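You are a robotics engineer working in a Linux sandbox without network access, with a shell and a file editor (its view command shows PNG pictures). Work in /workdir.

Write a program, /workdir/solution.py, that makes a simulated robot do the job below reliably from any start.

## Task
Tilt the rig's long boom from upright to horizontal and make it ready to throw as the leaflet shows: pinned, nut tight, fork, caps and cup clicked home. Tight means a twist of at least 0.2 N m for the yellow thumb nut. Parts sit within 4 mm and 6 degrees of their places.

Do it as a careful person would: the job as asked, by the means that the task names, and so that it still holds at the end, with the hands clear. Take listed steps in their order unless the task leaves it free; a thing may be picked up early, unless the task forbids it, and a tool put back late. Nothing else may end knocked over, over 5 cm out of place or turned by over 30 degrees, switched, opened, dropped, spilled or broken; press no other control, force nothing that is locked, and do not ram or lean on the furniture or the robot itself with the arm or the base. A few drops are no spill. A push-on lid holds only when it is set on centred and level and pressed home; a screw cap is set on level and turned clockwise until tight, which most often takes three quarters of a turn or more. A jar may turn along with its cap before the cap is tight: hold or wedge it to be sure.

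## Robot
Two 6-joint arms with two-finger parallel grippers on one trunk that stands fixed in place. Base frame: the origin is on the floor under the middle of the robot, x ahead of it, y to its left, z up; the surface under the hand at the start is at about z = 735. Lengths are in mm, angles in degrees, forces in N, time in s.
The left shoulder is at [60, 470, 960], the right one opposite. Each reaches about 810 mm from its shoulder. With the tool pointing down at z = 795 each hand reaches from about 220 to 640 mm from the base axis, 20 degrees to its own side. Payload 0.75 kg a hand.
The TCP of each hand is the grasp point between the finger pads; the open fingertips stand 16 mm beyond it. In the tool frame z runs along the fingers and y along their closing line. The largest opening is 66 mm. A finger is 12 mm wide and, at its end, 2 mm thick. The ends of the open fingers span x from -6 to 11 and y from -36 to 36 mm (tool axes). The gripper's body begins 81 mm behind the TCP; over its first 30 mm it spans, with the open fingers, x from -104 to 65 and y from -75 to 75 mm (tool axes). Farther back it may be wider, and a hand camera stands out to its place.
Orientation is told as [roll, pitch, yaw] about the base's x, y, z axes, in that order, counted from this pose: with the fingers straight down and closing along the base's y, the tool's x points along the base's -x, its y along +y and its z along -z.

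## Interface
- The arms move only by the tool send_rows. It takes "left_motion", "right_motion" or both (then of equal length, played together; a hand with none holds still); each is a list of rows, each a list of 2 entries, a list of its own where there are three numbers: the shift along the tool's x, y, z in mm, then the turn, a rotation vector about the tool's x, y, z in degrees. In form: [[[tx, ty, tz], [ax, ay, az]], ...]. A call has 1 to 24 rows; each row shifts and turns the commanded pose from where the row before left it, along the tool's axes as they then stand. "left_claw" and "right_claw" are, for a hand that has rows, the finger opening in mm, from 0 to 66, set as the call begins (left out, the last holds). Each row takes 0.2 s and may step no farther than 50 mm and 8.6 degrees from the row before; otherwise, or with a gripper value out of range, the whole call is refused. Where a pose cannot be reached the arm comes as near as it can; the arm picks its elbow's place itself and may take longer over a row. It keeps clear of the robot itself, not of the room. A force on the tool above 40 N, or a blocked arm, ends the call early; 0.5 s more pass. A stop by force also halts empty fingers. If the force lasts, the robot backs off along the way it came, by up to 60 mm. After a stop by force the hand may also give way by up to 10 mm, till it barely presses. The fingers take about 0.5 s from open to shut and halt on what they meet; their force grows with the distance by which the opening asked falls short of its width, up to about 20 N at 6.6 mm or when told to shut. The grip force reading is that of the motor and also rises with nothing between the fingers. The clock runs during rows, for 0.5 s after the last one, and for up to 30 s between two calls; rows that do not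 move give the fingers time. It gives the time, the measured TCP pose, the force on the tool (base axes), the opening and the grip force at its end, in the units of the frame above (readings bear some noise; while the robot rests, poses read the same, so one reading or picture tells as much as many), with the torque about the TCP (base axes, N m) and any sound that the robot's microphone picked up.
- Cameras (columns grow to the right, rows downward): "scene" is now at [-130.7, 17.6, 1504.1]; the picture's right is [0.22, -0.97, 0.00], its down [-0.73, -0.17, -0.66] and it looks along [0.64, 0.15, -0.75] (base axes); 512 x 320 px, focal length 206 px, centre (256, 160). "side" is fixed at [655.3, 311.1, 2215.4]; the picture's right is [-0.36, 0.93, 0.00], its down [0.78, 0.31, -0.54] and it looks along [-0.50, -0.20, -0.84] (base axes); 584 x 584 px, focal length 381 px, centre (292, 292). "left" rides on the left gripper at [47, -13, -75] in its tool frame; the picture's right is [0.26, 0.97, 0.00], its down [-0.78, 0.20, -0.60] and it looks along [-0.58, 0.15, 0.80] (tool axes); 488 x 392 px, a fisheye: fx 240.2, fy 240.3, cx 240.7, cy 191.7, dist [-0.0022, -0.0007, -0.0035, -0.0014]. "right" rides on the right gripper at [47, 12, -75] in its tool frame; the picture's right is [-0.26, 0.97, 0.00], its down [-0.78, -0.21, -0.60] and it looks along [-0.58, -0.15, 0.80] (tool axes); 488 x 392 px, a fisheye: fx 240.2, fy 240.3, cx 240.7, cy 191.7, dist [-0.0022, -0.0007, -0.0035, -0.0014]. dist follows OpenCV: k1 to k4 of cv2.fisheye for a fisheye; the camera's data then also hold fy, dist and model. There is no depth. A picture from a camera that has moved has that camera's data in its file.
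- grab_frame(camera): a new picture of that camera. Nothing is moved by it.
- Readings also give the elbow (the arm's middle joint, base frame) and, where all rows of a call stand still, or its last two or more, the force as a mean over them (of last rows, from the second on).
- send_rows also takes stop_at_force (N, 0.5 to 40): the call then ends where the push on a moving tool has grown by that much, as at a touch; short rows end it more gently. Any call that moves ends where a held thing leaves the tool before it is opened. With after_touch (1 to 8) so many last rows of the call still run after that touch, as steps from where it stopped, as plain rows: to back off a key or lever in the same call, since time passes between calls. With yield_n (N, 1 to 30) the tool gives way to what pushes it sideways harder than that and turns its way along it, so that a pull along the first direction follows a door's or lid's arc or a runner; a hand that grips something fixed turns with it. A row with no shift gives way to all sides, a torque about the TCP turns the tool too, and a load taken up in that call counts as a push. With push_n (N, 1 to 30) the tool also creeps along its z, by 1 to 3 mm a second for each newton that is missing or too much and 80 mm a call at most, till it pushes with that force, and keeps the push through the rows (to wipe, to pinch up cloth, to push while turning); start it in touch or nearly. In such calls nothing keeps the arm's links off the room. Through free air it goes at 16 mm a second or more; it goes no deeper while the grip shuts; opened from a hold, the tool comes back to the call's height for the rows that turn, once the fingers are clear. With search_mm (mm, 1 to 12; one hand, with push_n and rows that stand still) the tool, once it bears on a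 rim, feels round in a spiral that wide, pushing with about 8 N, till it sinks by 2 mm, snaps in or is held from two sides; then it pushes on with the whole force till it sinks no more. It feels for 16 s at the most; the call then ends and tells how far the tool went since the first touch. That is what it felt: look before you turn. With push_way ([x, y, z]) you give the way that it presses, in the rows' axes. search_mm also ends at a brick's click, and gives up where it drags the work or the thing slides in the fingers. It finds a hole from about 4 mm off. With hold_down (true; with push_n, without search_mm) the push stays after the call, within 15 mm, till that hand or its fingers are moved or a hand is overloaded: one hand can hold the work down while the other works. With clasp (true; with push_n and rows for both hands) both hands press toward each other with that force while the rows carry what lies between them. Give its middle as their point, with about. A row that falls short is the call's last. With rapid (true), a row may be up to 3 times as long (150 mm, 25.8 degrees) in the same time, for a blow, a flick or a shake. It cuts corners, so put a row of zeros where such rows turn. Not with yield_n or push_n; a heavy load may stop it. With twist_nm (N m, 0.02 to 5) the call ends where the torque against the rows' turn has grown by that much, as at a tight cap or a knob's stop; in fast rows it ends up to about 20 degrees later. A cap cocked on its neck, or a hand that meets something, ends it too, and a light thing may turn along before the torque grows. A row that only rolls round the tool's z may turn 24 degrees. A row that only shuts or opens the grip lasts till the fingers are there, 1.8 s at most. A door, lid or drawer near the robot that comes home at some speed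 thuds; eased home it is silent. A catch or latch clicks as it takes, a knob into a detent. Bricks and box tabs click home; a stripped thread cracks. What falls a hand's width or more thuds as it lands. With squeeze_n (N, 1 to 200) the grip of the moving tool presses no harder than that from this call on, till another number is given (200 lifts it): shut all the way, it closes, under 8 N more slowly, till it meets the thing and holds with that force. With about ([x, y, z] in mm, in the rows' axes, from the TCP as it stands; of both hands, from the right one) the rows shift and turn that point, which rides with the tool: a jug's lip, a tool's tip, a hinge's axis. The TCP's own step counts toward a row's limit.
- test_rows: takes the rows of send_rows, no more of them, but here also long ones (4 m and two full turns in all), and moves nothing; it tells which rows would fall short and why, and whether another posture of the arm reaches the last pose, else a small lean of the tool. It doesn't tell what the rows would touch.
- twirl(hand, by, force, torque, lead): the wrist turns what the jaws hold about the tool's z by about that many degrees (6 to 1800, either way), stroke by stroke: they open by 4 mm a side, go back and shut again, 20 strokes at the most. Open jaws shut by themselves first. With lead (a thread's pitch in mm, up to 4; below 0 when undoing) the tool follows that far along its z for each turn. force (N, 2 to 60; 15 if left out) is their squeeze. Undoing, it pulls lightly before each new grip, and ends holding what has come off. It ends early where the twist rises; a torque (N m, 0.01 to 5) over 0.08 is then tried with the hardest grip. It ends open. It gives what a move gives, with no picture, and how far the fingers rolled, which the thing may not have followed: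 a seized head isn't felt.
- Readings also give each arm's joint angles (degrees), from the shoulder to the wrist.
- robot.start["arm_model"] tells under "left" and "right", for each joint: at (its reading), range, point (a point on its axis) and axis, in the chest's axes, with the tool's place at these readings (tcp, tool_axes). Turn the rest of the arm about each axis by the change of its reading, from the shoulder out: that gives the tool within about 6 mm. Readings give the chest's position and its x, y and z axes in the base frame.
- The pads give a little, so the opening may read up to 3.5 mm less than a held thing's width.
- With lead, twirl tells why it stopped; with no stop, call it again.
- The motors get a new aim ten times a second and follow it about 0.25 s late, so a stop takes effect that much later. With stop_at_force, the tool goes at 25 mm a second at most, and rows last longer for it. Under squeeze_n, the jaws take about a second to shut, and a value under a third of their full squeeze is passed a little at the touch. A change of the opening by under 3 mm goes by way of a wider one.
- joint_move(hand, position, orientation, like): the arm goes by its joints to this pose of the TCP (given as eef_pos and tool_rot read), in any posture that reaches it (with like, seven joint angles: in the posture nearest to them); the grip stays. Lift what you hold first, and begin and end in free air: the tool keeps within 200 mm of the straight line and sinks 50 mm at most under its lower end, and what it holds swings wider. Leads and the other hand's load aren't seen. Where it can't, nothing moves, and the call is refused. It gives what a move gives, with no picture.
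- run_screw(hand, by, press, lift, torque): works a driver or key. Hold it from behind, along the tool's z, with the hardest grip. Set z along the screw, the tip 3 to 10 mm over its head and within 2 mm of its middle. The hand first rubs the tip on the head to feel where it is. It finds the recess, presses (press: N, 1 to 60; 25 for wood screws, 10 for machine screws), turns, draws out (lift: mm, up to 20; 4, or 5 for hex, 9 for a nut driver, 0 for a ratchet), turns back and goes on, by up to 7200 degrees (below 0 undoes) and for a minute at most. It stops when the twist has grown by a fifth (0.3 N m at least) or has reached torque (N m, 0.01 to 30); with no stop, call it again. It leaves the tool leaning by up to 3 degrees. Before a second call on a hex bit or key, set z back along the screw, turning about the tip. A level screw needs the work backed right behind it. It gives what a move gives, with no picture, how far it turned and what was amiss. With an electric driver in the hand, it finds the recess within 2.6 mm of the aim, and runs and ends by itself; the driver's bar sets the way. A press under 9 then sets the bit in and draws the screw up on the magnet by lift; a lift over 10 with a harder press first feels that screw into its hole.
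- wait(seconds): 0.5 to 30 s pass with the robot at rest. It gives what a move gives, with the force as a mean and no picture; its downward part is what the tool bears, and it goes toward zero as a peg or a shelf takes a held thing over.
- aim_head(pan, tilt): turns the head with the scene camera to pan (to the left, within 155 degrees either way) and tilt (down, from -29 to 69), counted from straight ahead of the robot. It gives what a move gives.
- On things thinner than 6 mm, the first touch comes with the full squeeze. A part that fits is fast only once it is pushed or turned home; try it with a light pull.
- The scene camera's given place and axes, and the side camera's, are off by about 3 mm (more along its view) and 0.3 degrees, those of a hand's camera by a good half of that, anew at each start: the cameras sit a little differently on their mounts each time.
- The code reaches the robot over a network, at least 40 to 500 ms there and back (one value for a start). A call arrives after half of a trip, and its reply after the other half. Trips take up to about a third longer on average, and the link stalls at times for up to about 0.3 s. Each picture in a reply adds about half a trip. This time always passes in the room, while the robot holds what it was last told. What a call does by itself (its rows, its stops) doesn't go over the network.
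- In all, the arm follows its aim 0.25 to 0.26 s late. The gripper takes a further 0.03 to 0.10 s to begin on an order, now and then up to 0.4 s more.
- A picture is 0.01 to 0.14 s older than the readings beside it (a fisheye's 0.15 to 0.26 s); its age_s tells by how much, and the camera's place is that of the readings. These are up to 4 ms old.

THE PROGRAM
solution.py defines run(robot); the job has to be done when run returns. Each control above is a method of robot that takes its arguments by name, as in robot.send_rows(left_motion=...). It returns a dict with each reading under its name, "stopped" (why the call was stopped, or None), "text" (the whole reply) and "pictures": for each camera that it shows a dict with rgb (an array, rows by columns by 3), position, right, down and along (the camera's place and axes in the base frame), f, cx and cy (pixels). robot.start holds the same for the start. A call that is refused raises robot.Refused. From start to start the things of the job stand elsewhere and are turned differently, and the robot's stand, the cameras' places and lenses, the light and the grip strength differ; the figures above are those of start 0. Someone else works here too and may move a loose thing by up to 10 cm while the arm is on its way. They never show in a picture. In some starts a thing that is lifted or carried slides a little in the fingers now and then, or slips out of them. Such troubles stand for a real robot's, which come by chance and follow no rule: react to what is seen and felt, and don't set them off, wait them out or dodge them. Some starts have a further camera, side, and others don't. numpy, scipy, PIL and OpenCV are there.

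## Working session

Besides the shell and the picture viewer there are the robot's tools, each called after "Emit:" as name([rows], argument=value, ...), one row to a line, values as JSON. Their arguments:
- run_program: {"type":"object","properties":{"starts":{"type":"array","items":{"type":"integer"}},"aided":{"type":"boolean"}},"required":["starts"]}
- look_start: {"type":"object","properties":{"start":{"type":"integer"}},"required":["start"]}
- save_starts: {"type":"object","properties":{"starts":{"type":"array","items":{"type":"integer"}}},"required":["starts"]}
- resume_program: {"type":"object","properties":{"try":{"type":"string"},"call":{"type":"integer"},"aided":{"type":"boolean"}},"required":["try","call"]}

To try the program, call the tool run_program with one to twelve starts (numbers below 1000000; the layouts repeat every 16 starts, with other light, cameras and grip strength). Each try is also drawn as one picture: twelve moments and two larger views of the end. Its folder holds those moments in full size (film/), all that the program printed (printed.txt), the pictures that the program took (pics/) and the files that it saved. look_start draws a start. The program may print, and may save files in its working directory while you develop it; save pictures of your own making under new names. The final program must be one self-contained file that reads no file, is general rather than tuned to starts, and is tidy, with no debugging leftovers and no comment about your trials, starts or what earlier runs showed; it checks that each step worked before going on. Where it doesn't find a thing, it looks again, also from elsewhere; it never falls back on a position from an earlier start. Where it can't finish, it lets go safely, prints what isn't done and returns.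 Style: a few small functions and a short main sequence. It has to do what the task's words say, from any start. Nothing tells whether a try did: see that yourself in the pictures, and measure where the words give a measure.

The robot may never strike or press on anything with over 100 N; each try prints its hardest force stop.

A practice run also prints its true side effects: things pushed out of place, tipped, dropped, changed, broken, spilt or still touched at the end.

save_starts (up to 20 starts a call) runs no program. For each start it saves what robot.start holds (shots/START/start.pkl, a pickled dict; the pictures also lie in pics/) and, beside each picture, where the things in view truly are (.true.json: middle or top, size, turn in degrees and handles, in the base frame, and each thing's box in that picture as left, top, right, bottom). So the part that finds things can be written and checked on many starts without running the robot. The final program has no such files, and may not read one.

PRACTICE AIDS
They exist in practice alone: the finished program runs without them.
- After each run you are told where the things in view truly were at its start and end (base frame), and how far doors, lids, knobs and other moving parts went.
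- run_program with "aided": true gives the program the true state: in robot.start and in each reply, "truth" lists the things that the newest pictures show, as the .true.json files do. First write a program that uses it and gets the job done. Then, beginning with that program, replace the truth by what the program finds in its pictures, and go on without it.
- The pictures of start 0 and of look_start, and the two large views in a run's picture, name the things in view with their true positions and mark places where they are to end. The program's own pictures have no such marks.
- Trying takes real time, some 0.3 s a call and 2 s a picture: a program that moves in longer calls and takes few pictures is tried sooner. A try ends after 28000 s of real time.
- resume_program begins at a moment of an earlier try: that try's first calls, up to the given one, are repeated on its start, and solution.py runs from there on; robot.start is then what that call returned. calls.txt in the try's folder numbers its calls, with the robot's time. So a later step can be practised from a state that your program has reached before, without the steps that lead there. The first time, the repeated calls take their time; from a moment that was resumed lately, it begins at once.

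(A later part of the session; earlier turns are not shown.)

Emit:
run_program(starts=[131,132,134,135,136,137,138,139,140,142,145,146])

```text
start 131: the program ran to its end; ended at 1523 s after 913 calls; force stops 0; side effects: none; picture: runs/036_start131/film.png
truly, at the start (base frame, mm): trigger pin middle [308.0, -15.0, 744.0], turned -88.0 degrees; boom extension middle [290.0, -155.0, 744.0], turned -101.0 degrees; throwing ball middle [324.0, 151.0, 761.0], turned -171.0 degrees; counterweight disc middle [369.0, 51.0, 741.0], turned 36.0 degrees; counterweight disc middle [298.0, 334.0, 741.0], turned -163.0 degrees; counterweight disc middle [433.0, 366.0, 741.0], turned -53.0 degrees; fork post middle [363.0, -31.0, 790.0], turned 3.0 degrees; locking cap middle [402.0, 291.0, 742.0], turned 43.0 degrees; locking cap middle [440.0, 26.0, 742.0], turned -25.0 degrees; ball cup middle [388.0, -324.0, 747.0], turned 167.0 degrees; yellow thumb nut middle [526.0, 233.0, 742.0], turned 151.0 degrees; rig boom middle [459.0, 199.0, 875.0], turned to 55.0 degrees (shut -8.0, open 58.0); boom leaflet middle [681.0, 204.0, 868.0], turned -86.0 degrees; rack post middle [583.0, 641.0, 833.0], turned -90.0 degrees; green cargo ball middle [513.0, 628.0, 769.0], turned 90.0 degrees
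truly, at the end (base frame, mm): trigger pin middle [452.0, 125.0, 846.0], turned -92.0 degrees; boom extension middle [458.0, 9.0, 854.0], turned -91.0 degrees; throwing ball middle [459.0, -58.0, 897.0], turned 101.0 degrees; counterweight disc middle [458.0, 291.0, 873.0], turned 100.0 degrees; counterweight disc middle [458.0, 291.0, 849.0], turned -116.0 degrees; counterweight disc middle [458.0, 290.0, 861.0], turned -27.0 degrees; fork post middle [459.0, 125.0, 801.0], turned 88.0 degrees; locking cap middle [459.0, 77.0, 861.0], turned -39.0 degrees; ball cup middle [458.0, -58.0, 868.0], turned -73.0 degrees; yellow thumb nut middle [459.0, 291.0, 886.0], turned -72.0 degrees; red lead middle [303.0, -430.0, 738.0]; red plug middle [405.0, -482.0, 742.0], turned -90.0 degrees; blue plug middle [407.0, -548.0, 742.0], turned -90.0 degrees; red plug middle [405.0, -378.0, 742.0], turned -90.0 degrees; drive motor middle [401.0, 661.0, 752.0], turned -84.0 degrees; headlamp middle [332.0, 729.0, 750.0], turned -80.0 degrees
truly, parts that move: rig boom turns from -8 (shut) to 58 (open) degrees: 55 at the start, -0.2 to 55 on the way, 1 at the end
Mishap: the extension was hemmed in.
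The boom is ready to throw.

start 132: the program ran to its end; ended at 1263 s after 815 calls; force stops 0; side effects: none; picture: runs/036_start132/film.png
truly, at the start (base frame, mm): trigger pin middle [409.0, -181.0, 744.0], turned -161.0 degrees; boom extension middle [298.0, -64.0, 744.0], turned 69.0 degrees; throwing ball middle [463.0, -412.0, 761.0], turned 90.0 degrees; counterweight disc middle [253.0, 82.0, 741.0], turned 77.0 degrees; counterweight disc middle [404.0, 321.0, 741.0], turned 114.0 degrees; counterweight disc middle [282.0, 302.0, 741.0], turned 59.0 degrees; fork post middle [534.0, -122.0, 790.0], turned -121.0 degrees; locking cap middle [266.0, 173.0, 742.0], turned -64.0 degrees; locking cap middle [402.0, -25.0, 742.0], turned -158.0 degrees; ball cup middle [339.0, 96.0, 747.0], turned 114.0 degrees; yellow thumb nut middle [366.0, 164.0, 742.0], turned -179.0 degrees; rig boom middle [459.0, 99.0, 875.0], turned to 55.0 degrees (shut -8.0, open 58.0)
truly, at the end (base frame, mm): trigger pin middle [452.0, 25.0, 846.0], turned -91.0 degrees; boom extension middle [458.0, -91.0, 854.0], turned -91.0 degrees; throwing ball middle [456.0, -157.0, 896.0], turned 167.0 degrees; counterweight disc middle [460.0, 190.0, 873.0], turned 179.0 degrees; counterweight disc middle [459.0, 191.0, 849.0], turned 159.0 degrees; counterweight disc middle [458.0, 191.0, 861.0], turned 118.0 degrees; fork post middle [459.0, 25.0, 801.0], turned -91.0 degrees; ball cup middle [456.0, -158.0, 868.0], turned -158.0 degrees; yellow thumb nut middle [459.0, 191.0, 886.0], turned -78.0 degrees; red lead middle [303.0, -530.0, 738.0]; drive motor middle [401.0, 561.0, 752.0], turned -84.0 degrees; headlamp middle [332.0, 629.0, 750.0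], turned -80.0 degrees; red plug middle [405.0, -478.0, 742.0], turned -90.0 degrees; red plug middle [405.0, -582.0, 742.0], turned -90.0 degrees; receiver block middle [328.0, 695.0, 746.0], turned -86.0 degrees; blue plug middle [407.0, -648.0, 742.0], turned -90.0 degrees
truly, parts that move: rig boom turns from -8 (shut) to 58 (open) degrees: 55 at the start, -0.2 to 55 on the way, 1 at the end
Mishap: the ball is not where it was.
Mishap: the ball is not where it was.
Mishap: the ball is not where it was.
The boom is ready to throw.

start 134: the program ran to its end; ended at 1528 s after 921 calls; force stops 0; side effects: none; picture: runs/036_start134/film.png
truly, at the start (base frame, mm): trigger pin middle [458.0, -155.0, 744.0], turned 173.0 degrees; boom extension middle [316.0, -178.0, 744.0], turned -69.0 degrees; throwing ball middle [542.0, -76.0, 769.0], turned 110.0 degrees; counterweight disc middle [326.0, -23.0, 741.0], turned -3.0 degrees; counterweight disc middle [420.0, 152.0, 741.0], turned -25.0 degrees; counterweight disc middle [358.0, 311.0, 741.0], turned 112.0 degrees; fork post middle [412.0, 6.0, 790.0], turned 45.0 degrees; locking cap middle [323.0, -290.0, 742.0], turned 66.0 degrees; ball cup middle [306.0, 62.0, 747.0], turned 153.0 degrees; yellow thumb nut middle [400.0, 225.0, 742.0], turned -59.0 degrees; rig boom middle [509.0, 49.0, 875.0], turned to 55.0 degrees (shut -8.0, open 58.0)
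truly, at the end (base frame, mm): trigger pin middle [502.0, -25.0, 846.0], turned -89.0 degrees; boom extension middle [508.0, -141.0, 854.0], turned -91.0 degrees; throwing ball middle [507.0, -206.0, 897.0], turned -99.0 degrees; counterweight disc middle [509.0, 141.0, 849.0], turned 49.0 degrees; counterweight disc middle [509.0, 142.0, 873.0], turned -138.0 degrees; counterweight disc middle [509.0, 141.0, 861.0], turned 169.0 degrees; fork post middle [509.0, -25.0, 801.0], turned 91.0 degrees; ball cup middle [507.0, -207.0, 869.0], turned 107.0 degrees; yellow thumb nut middle [509.0, 141.0, 886.0], turned 46.0 degrees; red lead middle [353.0, -580.0, 738.0]; headlamp middle [382.0, 579.0, 750.0], turned -80.0 degrees; drive motor middle [451.0, 512.0, 752.0], turned -84.0 degrees; receiver block middle [378.0, 645.0, 746.0], turned -86.0 degrees; red plug middle [455.0, -528.0, 742.0], turned -90.0 degrees; red plug middle [455.0, -632.0, 742.0], turned -90.0 degrees; green cargo ball middle [563.0, 478.0, 769.0], turned 90.0 degrees
truly, parts that move: rig boom turns from -8 (shut) to 58 (open) degrees: 55 at the start, -0.3 to 55 on the way, 1 at the end
The boom is ready to throw.

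start 135: the program ran to its end; ended at 1326 s after 788 calls; force stops 0; side effects: none; picture: runs/036_start135/film.png
truly, at the start (base frame, mm): trigger pin middle [448.0, -56.0, 744.0], turned -130.0 degrees; boom extension middle [316.0, -229.0, 744.0], turned -115.0 degrees; throwing ball middle [562.0, -186.0, 761.0], turned -49.0 degrees; counterweight disc middle [303.0, 254.0, 741.0], turned -173.0 degrees; counterweight disc middle [341.0, -35.0, 741.0], turned -153.0 degrees; counterweight disc middle [366.0, 361.0, 741.0], turned 59.0 degrees; fork post middle [542.0, -118.0, 790.0], turned 61.0 degrees; locking cap middle [439.0, 231.0, 742.0], turned 62.0 degrees; locking cap middle [278.0, 63.0, 742.0], turned 97.0 degrees; ball cup middle [556.0, -354.0, 747.0], turned 173.0 degrees; yellow thumb nut middle [417.0, 172.0, 742.0], turned 167.0 degrees; rig boom middle [509.0, 99.0, 875.0], turned to 55.0 degrees (shut -8.0, open 58.0); red plug middle [455.0, -478.0, 742.0], turned -90.0 degrees
truly, at the end (base frame, mm): trigger pin middle [501.0, 25.0, 846.0], turned -90.0 degrees; boom extension middle [509.0, -91.0, 854.0], turned -90.0 degrees; throwing ball middle [507.0, -159.0, 897.0], turned -136.0 degrees; counterweight disc middle [509.0, 190.0, 861.0], turned -118.0 degrees; counterweight disc middle [509.0, 190.0, 849.0], turned -160.0 degrees; counterweight disc middle [509.0, 191.0, 873.0], turned 134.0 degrees; fork post middle [509.0, 25.0, 801.0], turned 89.0 degrees; ball cup middle [508.0, -158.0, 869.0], turned -70.0 degrees; yellow thumb nut middle [509.0, 191.0, 886.0], turned -68.0 degrees; red lead middle [353.0, -530.0, 738.0]; headlamp middle [382.0, 629.0, 750.0], turned -80.0 degrees;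 drive motor middle [451.0, 562.0, 752.0], turned -84.0 degrees; red plug middle [455.0, -478.0, 742.0], turned -90.0 degrees; red plug middle [455.0, -582.0, 742.0], turned -90.0 degrees; receiver block middle [378.0, 695.0, 746.0], turned -86.0 degrees; blue plug middle [457.0, -648.0, 742.0], turned -90.0 degrees
truly, parts that move: rig boom turns from -8 (shut) to 58 (open) degrees: 55 at the start, -0.3 to 55 on the way, 1 at the end
The boom is ready to throw.

start 136: the program ran to its end; ended at 1249 s after 785 calls; force stops 0; side effects: none; picture: runs/036_start136/film.png
truly, at the start (base frame, mm): trigger pin middle [458.0, -335.0, 744.0], turned 71.0 degrees; boom extension middle [273.0, -196.0, 744.0], turned -94.0 degrees; throwing ball middle [408.0, -225.0, 761.0], turned 49.0 degrees; counterweight disc middle [388.0, 149.0, 741.0], turned 31.0 degrees; counterweight disc middle [382.0, 25.0, 741.0], turned 131.0 degrees; counterweight disc middle [553.0, 329.0, 741.0], turned 122.0 degrees; fork post middle [381.0, -54.0, 790.0], turned 143.0 degrees; locking cap middle [380.0, 310.0, 742.0], turned -48.0 degrees; locking cap middle [526.0, -50.0, 742.0], turned 100.0 degrees; ball cup middle [284.0, 72.0, 747.0], turned -129.0 degrees; yellow thumb nut middle [407.0, 360.0, 742.0], turned 38.0 degrees; rig boom middle [459.0, 99.0, 875.0], turned to 55.0 degrees (shut -8.0, open 58.0); red plug middle [405.0, -478.0, 742.0], turned -90.0 degrees; boom leaflet middle [706.0, 37.0, 868.0], turned -103.0 degrees
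truly, at the end (base frame, mm): trigger pin middle [451.0, 25.0, 846.0], turned -90.0 degrees; boom extension middle [458.0, -91.0, 854.0], turned -91.0 degrees; throwing ball middle [457.0, -157.0, 897.0], turned 67.0 degrees; counterweight disc middle [460.0, 191.0, 861.0], turned -100.0 degrees; counterweight disc middle [460.0, 191.0, 873.0], turned -44.0 degrees; counterweight disc middle [458.0, 190.0, 849.0], turned 124.0 degrees; fork post middle [459.0, 25.0, 801.0], turned -89.0 degrees; ball cup middle [458.0, -158.0, 868.0], turned -179.0 degrees; yellow thumb nut middle [459.0, 191.0, 886.0], turned 5.0 degrees; red lead middle [303.0, -530.0, 738.0]; drive motor middle [401.0, 561.0, 752.0], turned -84.0 degrees; headlamp middle [332.0, 629.0, 750.0], turned -80.0 degrees; red plug middle [405.0, -478.0, 742.0], turned -90.0 degrees; red plug middle [405.0, -582.0, 742.0], turned -90.0 degrees; receiver block middle [328.0, 695.0, 746.0], turned -86.0 degrees; blue plug middle [407.0, -648.0, 742.0], turned -90.0 degrees
truly, parts that move: rig boom turns from -8 (shut) to 58 (open) degrees: 55 at the start, -0.2 to 55 on the way, 1 at the end
The boom is ready to throw.

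start 137: the program ran to its end; ended at 1504 s after 882 calls; force stops 0; side effects: none; picture: runs/036_start137/film.png
truly, at the start (base frame, mm): trigger pin middle [473.0, -96.0, 744.0], turned -19.0 degrees; boom extension middle [321.0, -158.0, 744.0], turned -88.0 degrees; throwing ball middle [477.0, -294.0, 761.0], turned 163.0 degrees; counterweight disc middle [364.0, -30.0, 741.0], turned -79.0 degrees; counterweight disc middle [565.0, 347.0, 741.0], turned -72.0 degrees; counterweight disc middle [367.0, 199.0, 741.0], turned -73.0 degrees; fork post middle [506.0, -360.0, 790.0], turned 101.0 degrees; locking cap middle [458.0, 158.0, 742.0], turned 31.0 degrees; locking cap middle [429.0, -75.0, 742.0], turned -146.0 degrees; ball cup middle [369.0, 124.0, 747.0], turned 14.0 degrees; yellow thumb nut middle [281.0, 319.0, 742.0], turned -165.0 degrees; rig boom middle [509.0, 149.0, 875.0], turned to 55.0 degrees (shut -8.0, open 58.0); boom leaflet middle [718.0, -55.0, 868.0], turned -72.0 degrees; red plug middle [455.0, -428.0, 742.0], turned -90.0 degrees
truly, at the end (base frame, mm): trigger pin middle [501.0, 75.0, 846.0], turned -89.0 degrees; boom extension middle [508.0, -41.0, 854.0], turned -91.0 degrees; throwing ball middle [507.0, -107.0, 896.0], turned -11.0 degrees; counterweight disc middle [508.0, 240.0, 873.0], turned 94.0 degrees; counterweight disc middle [509.0, 241.0, 861.0], turned -58.0 degrees; counterweight disc middle [508.0, 241.0, 849.0], turned -69.0 degrees; fork post middle [509.0, 75.0, 801.0], turned -90.0 degrees; ball cup middle [507.0, -107.0, 868.0], turned -19.0 degrees; yellow thumb nut middle [509.0, 241.0, 886.0], turned -134.0 degrees; red lead middle [353.0, -480.0, 738.0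]; red plug middle [455.0, -532.0, 742.0], turned -90.0 degrees; drive motor middle [451.0, 611.0, 752.0], turned -84.0 degrees; red plug middle [455.0, -428.0, 742.0], turned -90.0 degrees; headlamp middle [382.0, 679.0, 750.0], turned -80.0 degrees; blue plug middle [457.0, -598.0, 742.0], turned -90.0 degrees; receiver block middle [378.0, 745.0, 746.0], turned -86.0 degrees
truly, parts that move: rig boom turns from -8 (shut) to 58 (open) degrees: 55 at the start, -0.2 to 55 on the way, 1 at the end
Mishap: the ball is not where it was.
Mishap: the ball is not where it was.
Mishap: the ball is not where it was.
Mishap: the ball is not where it was.
The boom is ready to throw.

start 138: the program ran to its end; ended at 1459 s after 918 calls; force stops 0; side effects: none; picture: runs/036_start138/film.png
truly, at the start (base frame, mm): trigger pin middle [375.0, 228.0, 744.0], turned 12.0 degrees; boom extension middle [354.0, -9.0, 744.0], turned 95.0 degrees; throwing ball middle [532.0, -91.0, 761.0], turned -166.0 degrees; counterweight disc middle [466.0, 225.0, 741.0], turned -112.0 degrees; counterweight disc middle [466.0, 376.0, 741.0], turned -40.0 degrees; counterweight disc middle [492.0, 135.0, 741.0], turned 95.0 degrees; fork post middle [349.0, -259.0, 744.0], turned -59.0 degrees; locking cap middle [607.0, -32.0, 742.0], turned -78.0 degrees; ball cup middle [431.0, -37.0, 747.0], turned 39.0 degrees; yellow thumb nut middle [537.0, 335.0, 742.0], turned -175.0 degrees; rig boom middle [559.0, 149.0, 875.0], turned to 55.0 degrees (shut -8.0, open 58.0)
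truly, at the end (base frame, mm): trigger pin middle [551.0, 75.0, 846.0], turned -91.0 degrees; boom extension middle [558.0, -41.0, 854.0], turned -91.0 degrees; throwing ball middle [557.0, -107.0, 896.0], turned -152.0 degrees; counterweight disc middle [559.0, 241.0, 861.0], turned 158.0 degrees; counterweight disc middle [559.0, 240.0, 849.0], turned 42.0 degrees; counterweight disc middle [558.0, 241.0, 873.0], turned -27.0 degrees; fork post middle [559.0, 75.0, 801.0], turned -91.0 degrees; ball cup middle [557.0, -108.0, 868.0], turned 118.0 degrees; yellow thumb nut middle [559.0, 241.0, 886.0], turned -143.0 degrees; red lead middle [403.0, -480.0, 738.0]; headlamp middle [432.0, 679.0, 750.0], turned -80.0 degrees; drive motor middle [501.0, 611.0, 752.0], turned -84.0 degrees; red plug middle [505.0, -532.0, 742.0], turned -90.0 degrees; red plug middle [505.0, -428.0, 742.0], turned -90.0 degrees; blue plug middle [507.0, -598.0, 742.0], turned -90.0 degrees; receiver block middle [428.0, 745.0, 746.0], turned -86.0 degrees
truly, parts that move: rig boom turns from -8 (shut) to 58 (open) degrees: 55 at the start, -0.2 to 55.1 on the way, 1 at the end
Mishap: the cap was hemmed in.
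The boom is ready to throw.

start 139: the program ran to its end; ended at 1501 s after 848 calls; force stops 0; side effects: none; picture: runs/036_start139/film.png
truly, at the start (base frame, mm): trigger pin middle [462.0, 321.0, 744.0], turned -77.0 degrees; boom extension middle [503.0, -49.0, 744.0], turned 114.0 degrees; throwing ball middle [339.0, -49.0, 761.0], turned 36.0 degrees; counterweight disc middle [402.0, 90.0, 741.0], turned -77.0 degrees; counterweight disc middle [316.0, 325.0, 741.0], turned 118.0 degrees; counterweight disc middle [366.0, 461.0, 741.0], turned 82.0 degrees; fork post middle [408.0, -1.0, 790.0], turned -57.0 degrees; locking cap middle [332.0, 217.0, 742.0], turned 146.0 degrees; locking cap middle [533.0, 379.0, 742.0], turned -171.0 degrees; ball cup middle [428.0, 182.0, 747.0], turned -26.0 degrees; yellow thumb nut middle [440.0, 251.0, 742.0], turned 131.0 degrees; rig boom middle [509.0, 199.0, 875.0], turned to 55.0 degrees (shut -8.0, open 58.0)
truly, at the end (base frame, mm): trigger pin middle [501.0, 125.0, 846.0], turned -89.0 degrees; boom extension middle [508.0, 9.0, 854.0], turned -91.0 degrees; throwing ball middle [507.0, -57.0, 896.0], turned 97.0 degrees; counterweight disc middle [508.0, 290.0, 861.0], turned -132.0 degrees; counterweight disc middle [509.0, 290.0, 849.0], turned 155.0 degrees; counterweight disc middle [509.0, 290.0, 873.0], turned -166.0 degrees; fork post middle [509.0, 125.0, 801.0], turned -89.0 degrees; ball cup middle [507.0, -58.0, 868.0], turned -73.0 degrees; yellow thumb nut middle [509.0, 291.0, 886.0], turned -84.0 degrees; red lead middle [353.0, -430.0, 738.0]; red plug middle [455.0, -482.0, 742.0], turned -90.0 degrees; blue plug middle [457.0, -548.0, 742.0],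 turned -90.0 degrees; red plug middle [455.0, -378.0, 742.0], turned -90.0 degrees; drive motor middle [451.0, 661.0, 752.0], turned -84.0 degrees; headlamp middle [382.0, 729.0, 750.0], turned -80.0 degrees; green cargo ball middle [563.0, 628.0, 769.0], turned 90.0 degrees
truly, parts that move: rig boom turns from -8 (shut) to 58 (open) degrees: 55 at the start, -0.2 to 55 on the way, 1 at the end
The boom is ready to throw.

start 140: the program ran to its end; ended at 1625 s after 1001 calls; force stops 0; side effects: none; picture: runs/036_start140/film.png
truly, at the start (base frame, mm): trigger pin middle [444.0, -22.0, 744.0], turned -5.0 degrees; boom extension middle [368.0, -137.0, 744.0], turned -117.0 degrees; throwing ball middle [611.0, -384.0, 761.0], turned -104.0 degrees; counterweight disc middle [335.0, 61.0, 741.0], turned 157.0 degrees; counterweight disc middle [318.0, 241.0, 741.0], turned -38.0 degrees; counterweight disc middle [403.0, 190.0, 741.0], turned 166.0 degrees; fork post middle [528.0, -287.0, 790.0], turned 28.0 degrees; locking cap middle [453.0, 115.0, 742.0], turned 163.0 degrees; locking cap middle [432.0, 51.0, 742.0], turned 143.0 degrees; ball cup middle [539.0, -206.0, 747.0], turned -103.0 degrees; yellow thumb nut middle [480.0, 256.0, 742.0], turned -169.0 degrees; rig boom middle [509.0, 49.0, 875.0], turned to 55.0 degrees (shut -8.0, open 58.0); drive motor middle [451.0, 511.0, 752.0], turned -84.0 degrees; green cargo ball middle [563.0, 478.0, 769.0], turned 90.0 degrees; boom leaflet middle [735.0, 44.0, 868.0], turned -74.0 degrees; rack post middle [633.0, 491.0, 833.0], turned -90.0 degrees
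truly, at the end (base frame, mm): trigger pin middle [502.0, -25.0, 846.0], turned -90.0 degrees; boom extension middle [508.0, -141.0, 854.0], turned -91.0 degrees; throwing ball middle [506.0, -206.0, 897.0], turned -69.0 degrees; counterweight disc middle [509.0, 141.0, 849.0], turned -158.0 degrees; counterweight disc middle [509.0, 141.0, 861.0], turned 14.0 degrees; counterweight disc middle [508.0, 141.0, 873.0], turned 174.0 degrees; fork post middle [509.0, -25.0, 801.0], turned 90.0 degrees; ball cup middle [506.0, -207.0, 868.0], turned 105.0 degrees; yellow thumb nut middle [509.0, 141.0, 886.0], turned -124.0 degrees; headlamp middle [382.0, 579.0, 750.0], turned -80.0 degrees; red lead middle [353.0, -580.0, 738.0]; drive motor middle [451.0, 511.0, 752.0], turned -84.0 degrees; receiver block middle [378.0, 645.0, 746.0], turned -86.0 degrees; red plug middle [455.0, -528.0, 742.0], turned -90.0 degrees; red plug middle [455.0, -632.0, 742.0], turned -90.0 degrees; green cargo ball middle [563.0, 478.0, 769.0], turned 90.0 degrees
truly, parts that move: rig boom turns from -8 (shut) to 58 (open) degrees: 55 at the start, -0.2 to 55 on the way, 1 at the end
Mishap: the right arm stopped: stopped in row 11 (right hand): the held thing left the tool; the commanded pose is now the measured one.
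Mishap: the cup has moved.
Mishap: the cup has moved.
Mishap: the cup has moved.
Mishap: the disc is not where it was.
Mishap: the ball is not where it was.
The boom is ready to throw.

start 142: the program ran to its end; ended at 1566 s after 950 calls; force stops 0; side effects: none; picture: runs/036_start142/film.png
truly, at the start (base frame, mm): trigger pin middle [522.0, -180.0, 744.0], turned -30.0 degrees; boom extension middle [417.0, -336.0, 744.0], turned -25.0 degrees; throwing ball middle [512.0, 36.0, 769.0], turned -77.0 degrees; counterweight disc middle [610.0, -25.0, 741.0], turned -42.0 degrees; counterweight disc middle [379.0, 21.0, 741.0], turned 99.0 degrees; counterweight disc middle [359.0, 135.0, 741.0], turned 157.0 degrees; fork post middle [290.0, -73.0, 790.0], turned 57.0 degrees; locking cap middle [340.0, 195.0, 742.0], turned -29.0 degrees; locking cap middle [471.0, -49.0, 742.0], turned -123.0 degrees; ball cup middle [592.0, -159.0, 747.0], turned -73.0 degrees; yellow thumb nut middle [402.0, 321.0, 742.0], turned -171.0 degrees; rig boom middle [509.0, 149.0, 875.0], turned to 55.0 degrees (shut -8.0, open 58.0); red plug middle [455.0, -428.0, 742.0], turned -90.0 degrees; red lead middle [353.0, -480.0, 738.0]
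truly, at the end (base frame, mm): trigger pin middle [501.0, 75.0, 846.0], turned -91.0 degrees; boom extension middle [509.0, -42.0, 854.0], turned -90.0 degrees; throwing ball middle [508.0, -108.0, 896.0], turned 155.0 degrees; counterweight disc middle [510.0, 241.0, 873.0], turned -36.0 degrees; counterweight disc middle [509.0, 241.0, 861.0], turned 120.0 degrees; counterweight disc middle [509.0, 241.0, 849.0], turned 170.0 degrees; fork post middle [509.0, 75.0, 801.0], turned -91.0 degrees; ball cup middle [508.0, -108.0, 867.0], turned -74.0 degrees; yellow thumb nut middle [509.0, 241.0, 886.0], turned -144.0 degrees; red lead middle [353.0, -480.0, 738.0]; red plug middle [455.0, -532.0, 742.0], turned -90.0 degrees; drive motor middle [451.0, 611.0, 752.0], turned -84.0 degrees; headlamp middle [382.0, 679.0, 750.0], turned -80.0 degrees; red plug middle [455.0, -428.0, 742.0], turned -90.0 degrees; blue plug middle [457.0, -598.0, 742.0], turned -90.0 degrees; receiver block middle [378.0, 745.0, 746.0], turned -86.0 degrees
truly, parts that move: rig boom turns from -8 (shut) to 58 (open) degrees: 55 at the start, -0.3 to 55 on the way, 1 at the end
The boom is ready to throw.

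start 145: the program ran to its end; ended at 1526 s after 898 calls; force stops 0; side effects: none; picture: runs/036_start145/film.png
truly, at the start (base frame, mm): trigger pin middle [451.0, -122.0, 744.0], turned 5.0 degrees; boom extension middle [326.0, -171.0, 744.0], turned -80.0 degrees; throwing ball middle [316.0, -439.0, 761.0], turned 59.0 degrees; counterweight disc middle [413.0, 73.0, 741.0], turned -61.0 degrees; counterweight disc middle [329.0, 50.0, 741.0], turned 159.0 degrees; counterweight disc middle [494.0, 285.0, 741.0], turned -101.0 degrees; fork post middle [478.0, -208.0, 790.0], turned 18.0 degrees; locking cap middle [425.0, 9.0, 742.0], turned 90.0 degrees; locking cap middle [400.0, -99.0, 742.0], turned -155.0 degrees; ball cup middle [422.0, 164.0, 747.0], turned 83.0 degrees; yellow thumb nut middle [313.0, 277.0, 742.0], turned 28.0 degrees; rig boom middle [509.0, 49.0, 875.0], turned to 55.0 degrees (shut -8.0, open 58.0)
truly, at the end (base frame, mm): trigger pin middle [502.0, -25.0, 846.0], turned -91.0 degrees; boom extension middle [508.0, -141.0, 854.0], turned -91.0 degrees; throwing ball middle [507.0, -207.0, 896.0], turned 173.0 degrees; counterweight disc middle [509.0, 141.0, 873.0], turned -152.0 degrees; counterweight disc middle [509.0, 141.0, 861.0], turned -120.0 degrees; counterweight disc middle [509.0, 141.0, 849.0], turned -18.0 degrees; fork post middle [509.0, -25.0, 801.0], turned -91.0 degrees; ball cup middle [507.0, -207.0, 868.0], turned 51.0 degrees; yellow thumb nut middle [509.0, 141.0, 886.0], turned 81.0 degrees; headlamp middle [382.0, 579.0, 750.0], turned -80.0 degrees; red lead middle [353.0, -580.0, 738.0]; drive motor middle [451.0, 511.0, 752.0], turned -84.0 degrees; receiver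 block middle [378.0, 645.0, 746.0], turned -86.0 degrees; red plug middle [455.0, -528.0, 742.0], turned -90.0 degrees; red plug middle [455.0, -632.0, 742.0], turned -90.0 degrees; green cargo ball middle [563.0, 478.0, 769.0], turned 90.0 degrees
truly, parts that move: rig boom turns from -8 (shut) to 58 (open) degrees: 55 at the start, -0.2 to 55.9 on the way, 1 at the end
Mishap: the pin has moved.
The boom is ready to throw.

start 146: the program ran to its end; ended at 1751 s after 982 calls; force stops 0; side effects: none; picture: runs/036_start146/film.png
truly, at the start (base frame, mm): trigger pin middle [395.0, -105.0, 744.0], turned 163.0 degrees; boom extension middle [410.0, -382.0, 744.0], turned -52.0 degrees; throwing ball middle [353.0, -181.0, 761.0], turned 94.0 degrees; counterweight disc middle [459.0, 294.0, 741.0], turned -3.0 degrees; counterweight disc middle [603.0, 317.0, 741.0], turned -108.0 degrees; counterweight disc middle [465.0, 173.0, 741.0], turned -71.0 degrees; fork post middle [518.0, -79.0, 790.0], turned -67.0 degrees; locking cap middle [449.0, -5.0, 742.0], turned -161.0 degrees; locking cap middle [570.0, -252.0, 742.0], turned 46.0 degrees; ball cup middle [485.0, 59.0, 747.0], turned -137.0 degrees; yellow thumb nut middle [356.0, 102.0, 742.0], turned 49.0 degrees; rig boom middle [559.0, 99.0, 875.0], turned to 55.0 degrees (shut -8.0, open 58.0)
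truly, at the end (base frame, mm): trigger pin middle [551.0, 25.0, 846.0], turned -92.0 degrees; boom extension middle [558.0, -91.0, 854.0], turned -91.0 degrees; throwing ball middle [556.0, -156.0, 897.0], turned -86.0 degrees; counterweight disc middle [559.0, 191.0, 849.0], turned 101.0 degrees; counterweight disc middle [559.0, 191.0, 861.0], turned -99.0 degrees; counterweight disc middle [558.0, 191.0, 873.0], turned -154.0 degrees; fork post middle [559.0, 25.0, 801.0], turned 88.0 degrees; ball cup middle [557.0, -157.0, 868.0], turned -68.0 degrees; yellow thumb nut middle [559.0, 191.0, 886.0], turned -132.0 degrees; red lead middle [403.0, -530.0, 738.0]; headlamp middle [432.0, 629.0, 750.0], turned -80.0 degrees; drive motor middle [501.0, 561.0, 752.0], turned -84.0 degrees; red plug middle [505.0, -478.0, 742.0], turned -90.0 degrees; receiver block middle [428.0, 695.0, 746.0], turned -86.0 degrees; red plug middle [505.0, -582.0, 742.0], turned -90.0 degrees; blue plug middle [507.0, -648.0, 742.0], turned -90.0 degrees
truly, parts that move: rig boom turns from -8 (shut) to 58 (open) degrees: 55 at the start, -0.3 to 58 on the way, 1 at the end
Mishap: the cap has moved.
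The boom is ready to throw.
```

```bash
cd /workdir/runs; ls 036_start131 036_start131/film; ls 036_start131/pics | tail -4; head -c 1500 036_start131/calls.txt; echo; tail -n 5 036_start131/calls.txt | cut -c1-400; grep -c -i click 036_start*/calls.txt
```

```text
036_start131:
calls.txt
film
film.png
pics
printed.txt
solution.py

036_start131/film:
00_0s.png
01_41s.png
02_117s.png
03_172s.png
04_259s.png
05_357s.png
06_543s.png
07_752s.png
08_931s.png
09_1088s.png
10_1340s.png
11_1523s.png
952_right.json
952_right.png
967_right.json
967_right.png
1 1.0 s joint_move
2 3.6 s send_rows
3 4.5 s joint_move
4 9.6 s send_rows
5 10.9 s aim_head
6 11.0 s grab_frame
7 18.1 s send_rows
8 19.0 s joint_move
9 20.1 s wait
10 20.2 s grab_frame
11 26.0 s send_rows
12 26.9 s joint_move
13 28.0 s wait
14 29.1 s wait
15 29.3 s grab_frame
16 34.8 s send_rows
17 35.6 s joint_move
18 41.2 s send_rows
19 43.2 s send_rows
20 44.2 s joint_move
21 45.3 s wait
22 45.4 s grab_frame
23 49.4 s send_rows
24 50.2 s joint_move
25 51.3 s wait
26 51.5 s grab_frame
27 58.9 s send_rows
28 60.8 s send_rows
29 61.6 s joint_move
30 62.7 s wait
31 62.9 s grab_frame
32 68.5 s send_rows
33 69.3 s joint_move
34 73.0 s send_rows
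35 73.9 s joint_move
36 75.0 s wait
37 75.1 s grab_frame
38 81.6 s send_rows
39 82.4 s joint_move
40 83.6 s wait
41 83.7 s grab_frame
42 99.6 s send_rows
43 100.5 s joint_move
44 101.6 s wait
45 101.7 s grab_frame
46 111.2 s send_rows
47 112.0 s joint_move
48 113.2 s wait
49 113.3 s grab_frame
50 116.0 s send_rows
51 117.1 s wait
52 117.3 s grab_frame
53 119.6 s send_rows
54 120.6 s send_rows
55 121.7 s send_rows
56 122.7 s send_rows
57 124.6 s send_rows
58 126.6 s send_rows
59 132.8 s send_rows
60 135.9 s send_rows
61 136.7 s joint_move
62 137.9 s wait
63 138.1 s grab_frame
64 140.3 s send_rows
65 142.0 s send_rows
66 143.0 s send_rows
67 144.1 s send_rows
68 145.1 s send_rows
69 146.2 s send_rows
70 147.3 s send_rows
71 148.5 s send_rows
72 150.2 s send_rows
73 153.0 s send_rows
74 154.3 s wait
75 154.4 s grab_frame
76 158.3 s send_row
909 1509.7 s grab_frame
910 1515.4 s send_rows
911 1520.9 s send_rows
912 1521.9 s send_rows
913 1522.8 s joint_move
036_start131/calls.txt:0
036_start132/calls.txt:0
036_start134/calls.txt:0
036_start135/calls.txt:0
036_start136/calls.txt:0
036_start137/calls.txt:0
036_start138/calls.txt:0
036_start139/calls.txt:0
036_start140/calls.txt:0
036_start142/calls.txt:0
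036_start145/calls.txt:0
036_start146/calls.txt:0
```

View /workdir/runs/036_start140/film.png

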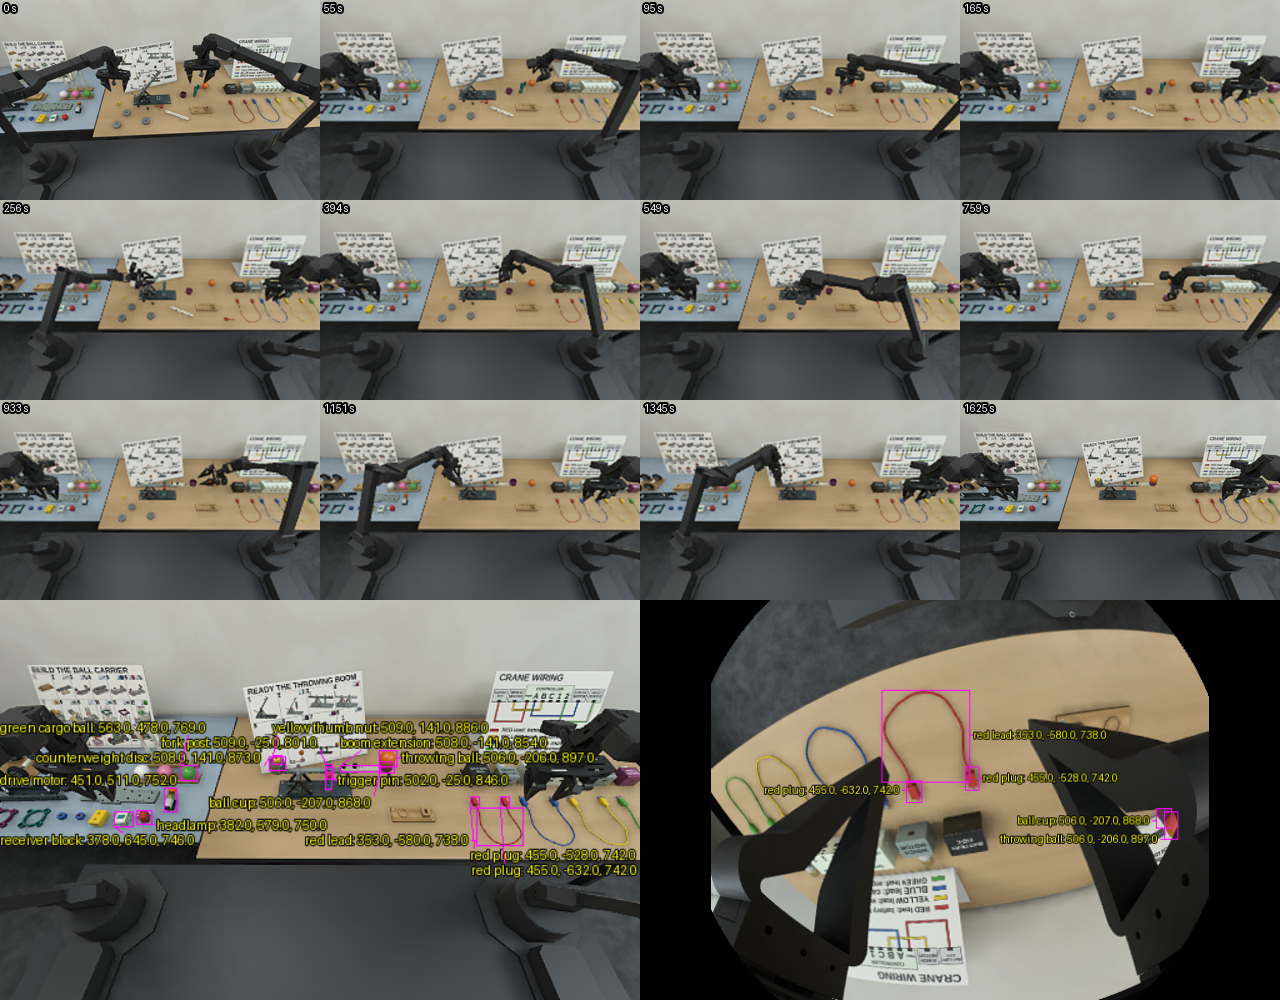

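```bash
cd /workdir/w; sed -n '/^def tighten/,$p' src/h_work.py
```

```text
def tighten(world):
    """Turn the nut down its thread, stroke by stroke, till in a fresh grip it resists with more than the twist asked for."""
    nut = world.parts[9]
    seat, way, _ = world.seat(nut)
    nut.pose = moved(seat, way * THREAD)
    arm = min(world.arms, key=lambda arm: strain(arm.angles(astride(arm, nut))))
    for _ in range(12):
        go(world, arm, arm.angles(moved(astride(arm, nut), -way * 27)), 42)
        look(world, arm)
        tool = astride(arm, nut)
        for back in (16, 7):
            arm.move(arm.line(moved(tool, -way * back)))
        arm.glide(tool, PADS[:3, 3], way, [(0, 1.2, 3)])
        grip_on_rig(world, arm, nut, 25)
        with minding_fork(world, arm):
            tool = arm.tool()
            arm.relax(3 * way)
            arm.settle(tool, way)
            world.tight = arm.wring() > 0.26
            if not world.tight:
                arm.stroke()
                arm.settle(tool, way)
        arm.send([arm.command] * 4, claw=42)
        arm.withdraw(-25 * way)
        if world.tight:
            return
    raise Trouble("the nut does not get tight")


def bring_forward(world, part):
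    """Move a part to the front if the lowered boom would put it out of reach."""
    find(world, part)
    later = world.foreseen(part)
    seats = seat_sites(later, part)
    cost = direct(part, part.pose, seats)[0]
    if cost > 3:
        now, cost = relay(world, part, seats), min(cost - 1, relay(later, part, seats)[0])
        if now[0] + 1 < cost:
            pass_on(world, part, now)
        elif cost == np.inf:
            make_room(world, part)
            raise Trouble(f"the {part.name} was hemmed in")


def unfinished(world):
    """What is still to do, in the leaflet's order: a name, the step and its arguments."""
    steps = [(not part.fixed, f"fit the {part.name}", mount, part) for part in world.parts]
    steps.insert(1, (world.tilt > 0.9 and not world.parts[1].fixed, "lower the boom", lower_boom))
    steps.insert(-1, (not world.tight, "tighten the nut", tighten))
    steps.insert(0, (world.unsnapped() > 0, "click every part home", click_home))
    return [tuple(step) for undone, *step in steps if undone]


def empty_hands(world):
    """Set down what a hand holds, or let go of it where it has slipped away or is stuck."""
    for arm in world.arms:
        if arm.held and (arm.lost_hold() or arm.stops > 2):
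            part = arm.held
            let_go(arm)
            part.lose(tumbled=True)
        elif arm.held:
            put_aside(world, arm)


def attempt(world, step, *things):
    """Try a step, beginning with empty hands. Returns whether it went without a mishap."""
    try:
        empty_hands(world)
        step(world, *things)
    except (Trouble, ValueError, cv2.error) as trouble:
        print(f"Mishap: {trouble}.")
        return False
    return True


def stand_back(world):
    for arm in world.arms:
        park(world, arm)


def run(robot):
    try:
        world = begin(robot)
    except Trouble as trouble:
        print(f"Nothing is done: {trouble}.")
        return
    for part in world.parts[1:]:
        any(attempt(world, bring_forward, part) for _ in range(7))
    tries = collections.Counter()
    while (steps := unfinished(world)) and tries[steps[0]] < 10:
        tries[steps[0]] += 1
        attempt(world, *steps[0][1:])
    any(attempt(world, stand_back) for _ in range(3))
    print("Not done: " + ", ".join(name for name, *_ in steps) + "." if steps else "The boom is ready to throw.")
    if world.silent:
        print(f"Clicks not heard, though the parts were pressed home again: {world.silent}.")
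```

```bash
cd /workdir/runs; cat > /tmp/last.py <<'E'
import glob,cv2,numpy as np,sys,os
R=sys.argv[1]; k=int(sys.argv[2])
ims=[]
for d in sorted(glob.glob(f'/workdir/runs/{R}_start*')):
    ps=sorted(glob.glob(d+'/pics/*.png'),key=lambda p:int(os.path.basename(p).split('_')[0]))
    print(d[-8:],len(ps),[os.path.basename(p) for p in ps[-5:]])
    im=cv2.imread(ps[-k]); im=cv2.resize(im,(488,392))
    cv2.putText(im,d[-3:]+' '+os.path.basename(ps[-k]),(5,20),0,0.6,(0,255,255),2); ims.append(im)
while len(ims)%4: ims.append(ims[0]*0)
cv2.imwrite('/tmp/m.png',np.vstack([np.hstack(ims[i:i+4]) for i in range(0,len(ims),4)]))
E
python /tmp/last.py 036 1
```

```text
start131 103 ['938_right.png', '942_right.png', '948_right.png', '952_right.png', '967_right.png']
start132 94 ['840_right.png', '843_right.png', '853_right.png', '857_right.png', '872_right.png']
start134 101 ['944_right.png', '947_right.png', '960_right.png', '964_right.png', '978_right.png']
start135 90 ['813_right.png', '817_right.png', '823_right.png', '828_right.png', '842_right.png']
start136 87 ['808_right.png', '811_right.png', '822_right.png', '828_right.png', '840_right.png']
start137 111 ['904_right.png', '908_right.png', '919_right.png', '923_right.png', '939_right.png']
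start138 99 ['946_right.png', '949_right.png', '960_right.png', '964_right.png', '976_right.png']
start139 94 ['875_right.png', '879_right.png', '889_right.png', '893_right.png', '906_right.png']
start140 122 ['1029_right.png', '1033_right.png', '1044_right.png', '1048_right.png', '1062_right.png']
start142 105 ['975_right.png', '978_right.png', '989_right.png', '995_right.png', '1010_right.png']
start145 90 ['923_right.png', '926_right.png', '939_right.png', '943_right.png', '958_right.png']
start146 108 ['1009_right.png', '1012_right.png', '1025_right.png', '1029_right.png', '1042_right.png']
```

View /tmp/m.png

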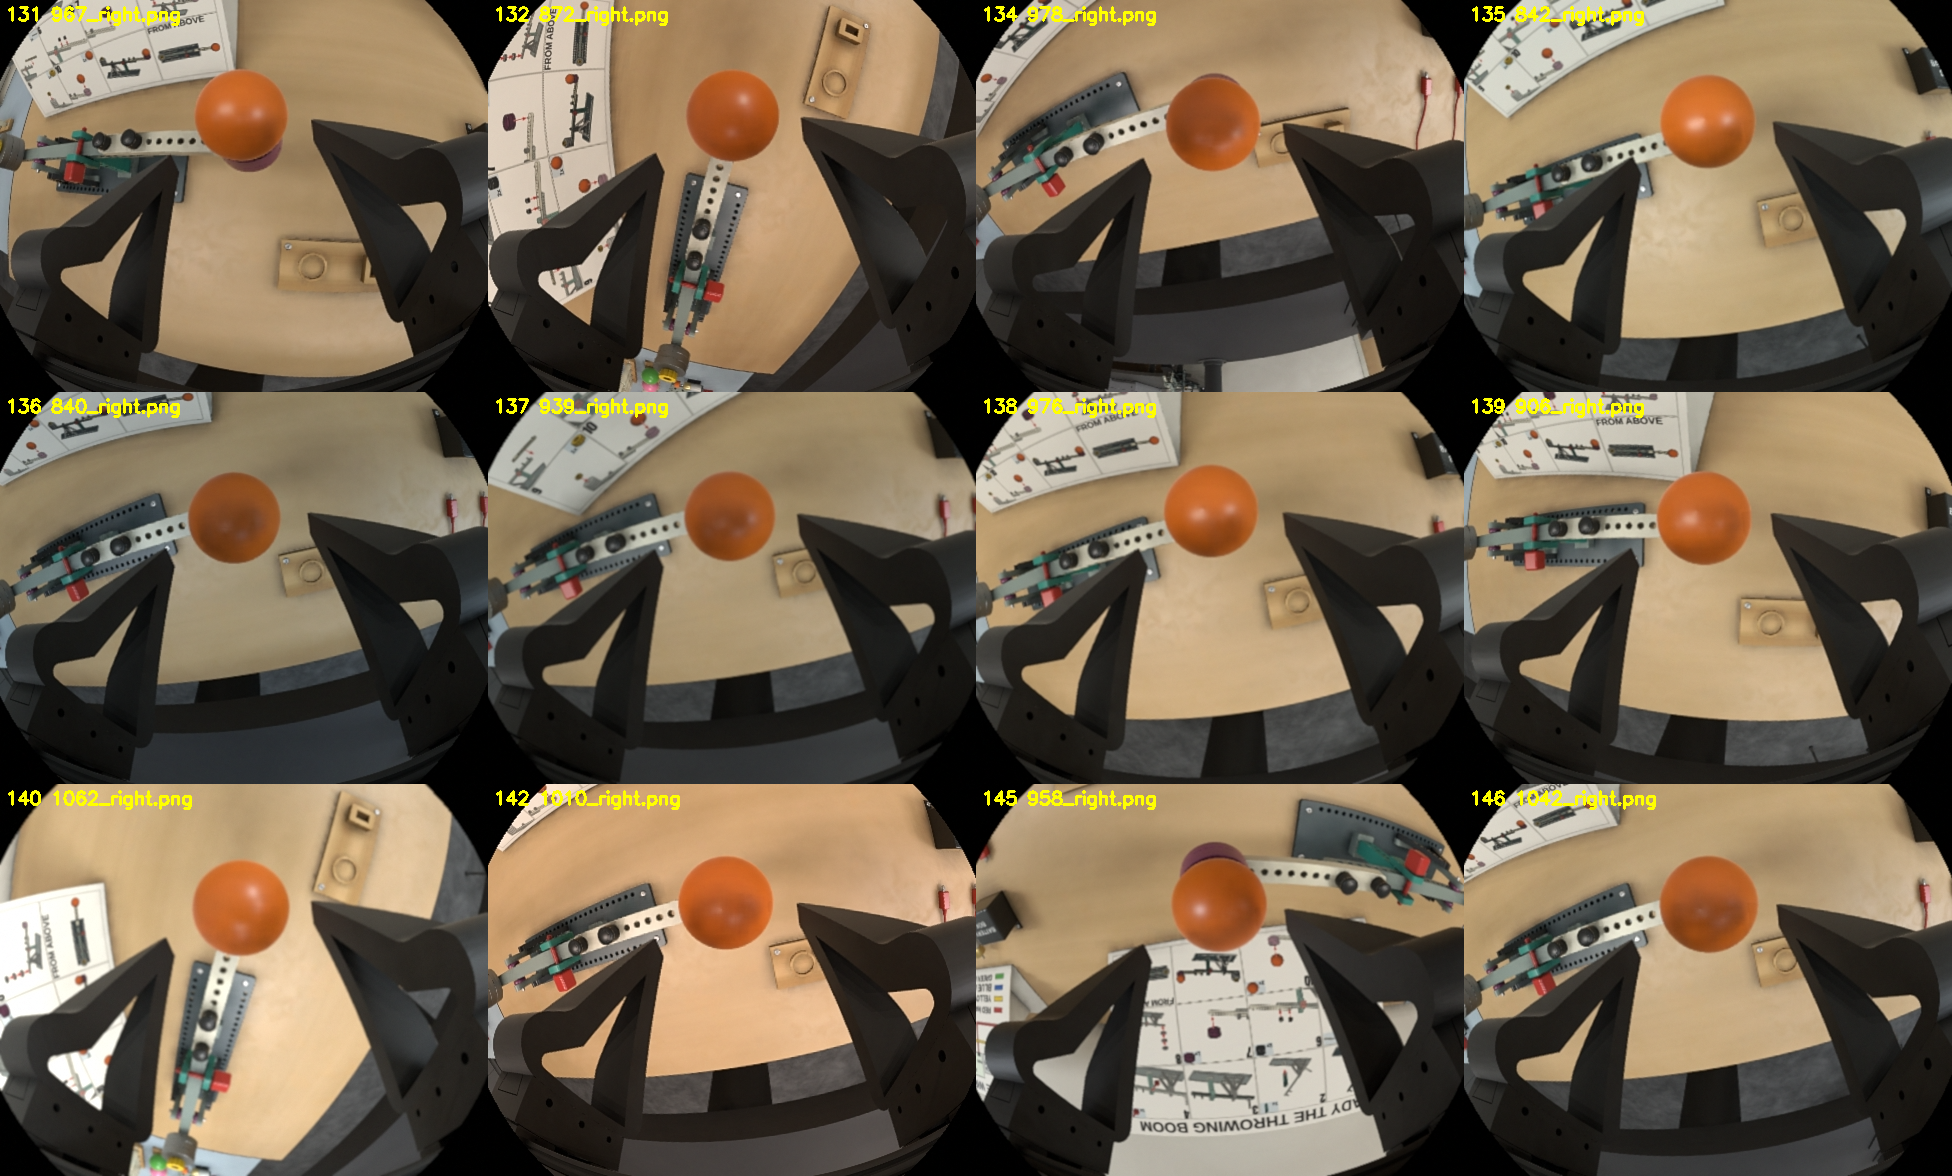

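```bash
cd /workdir/runs; cat /tmp/mo.py; ls 036_start137/pics/*.png | xargs -n1 basename | sort -n | tail -28 | tr '\n' ' '; echo; ls 036_start140/pics/*.png | xargs -n1 basename | sort -n | tr '\n' ' '; python /tmp/mo.py 036_start137 810 940 6 0.6
```

```text
import sys,glob,numpy as np
from PIL import Image,ImageDraw
d,a,b,cols,sc=sys.argv[1],int(sys.argv[2]),int(sys.argv[3]),int(sys.argv[4]),float(sys.argv[5])
fs=[f for f in sorted(glob.glob(f'/workdir/runs/{d}/pics/*.png'),key=lambda f:int(f.split('/')[-1].split('_')[0])) if a<=int(f.split('/')[-1].split('_')[0])<=b]
w,h=int(488*sc),int(392*sc); M=Image.new('RGB',(w*cols,h*-(-len(fs)//cols)))
for k,f in enumerate(fs):
    im=Image.open(f).convert('RGB').rotate(180).resize((w,h)); ImageDraw.Draw(im).text((3,3),f.split('/')[-1],fill='red'); M.paste(im,(k%cols*w,k//cols*h))
M.save('/tmp/m.png')
734_left.png 754_left.png 775_left.png 793_left.png 810_left.png 834_right.png 837_right.png 841_right.png 845_right.png 850_right.png 854_right.png 857_right.png 861_right.png 865_right.png 868_right.png 872_right.png 876_right.png 880_right.png 884_right.png 887_right.png 891_right.png 895_right.png 900_right.png 904_right.png 908_right.png 919_right.png 923_right.png 939_right.png 
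000_left.png 000_right.png 000_scene.png 000_side.png 007_scene.png 013_left.png 018_left.png 027_right.png 032_right.png 038_right.png 043_right.png 049_right.png 053_right.png 069_right.png 082_right.png 088_right.png 093_right.png 098_right.png 102_right.png 110_left.png 118_right.png 121_right.png 133_right.png 137_right.png 170_left.png 173_left.png 193_left.png 199_right.png 203_right.png 215_right.png 219_right.png 242_right.png 249_right.png 252_right.png 265_right.png 269_right.png 288_right.png 295_right.png 298_right.png 313_right.png 318_right.png 335_right.png 343_left.png 346_left.png 358_left.png 369_left.png 378_right.png 381_right.png 392_right.png 397_right.png 414_right.png 422_left.png 428_right.png 431_right.png 446_right.png 449_right.png 466_right.png 470_right.png 473_right.png 490_right.png 495_right.png 498_right.png 502_right.png 506_right.png 511_right.png 515_right.png 518_right.png 522_right.png 526_right.png 529_right.png 542_right.png 555_right.png 561_right.png 564_right.png 578_left.png 581_left.png 594_right.png 598_right.png 624_left.png 627_left.png 637_left.png 641_left.png 666_left.png 670_left.png 674_left.png 679_left.png 684_left.png 687_left.png 698_left.png 702_left.png 717_left.png 721_left.png 743_left.png 747_left.png 750_left.png 760_left.png 764_left.png 786_left.png 791_left.png 794_left.png 805_left.png 809_left.png 823_left.png 827_left.png 847_left.png 867_left.png 887_left.png 907_left.png 926_left.png 946_left.png 966_left.png 985_left.png 1009_right.png 1012_right.png 1016_right.png 1020_right.png 1024_right.png 1029_right.png 1033_right.png 1044_right.png 1048_right.png 1062_right.png 
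```

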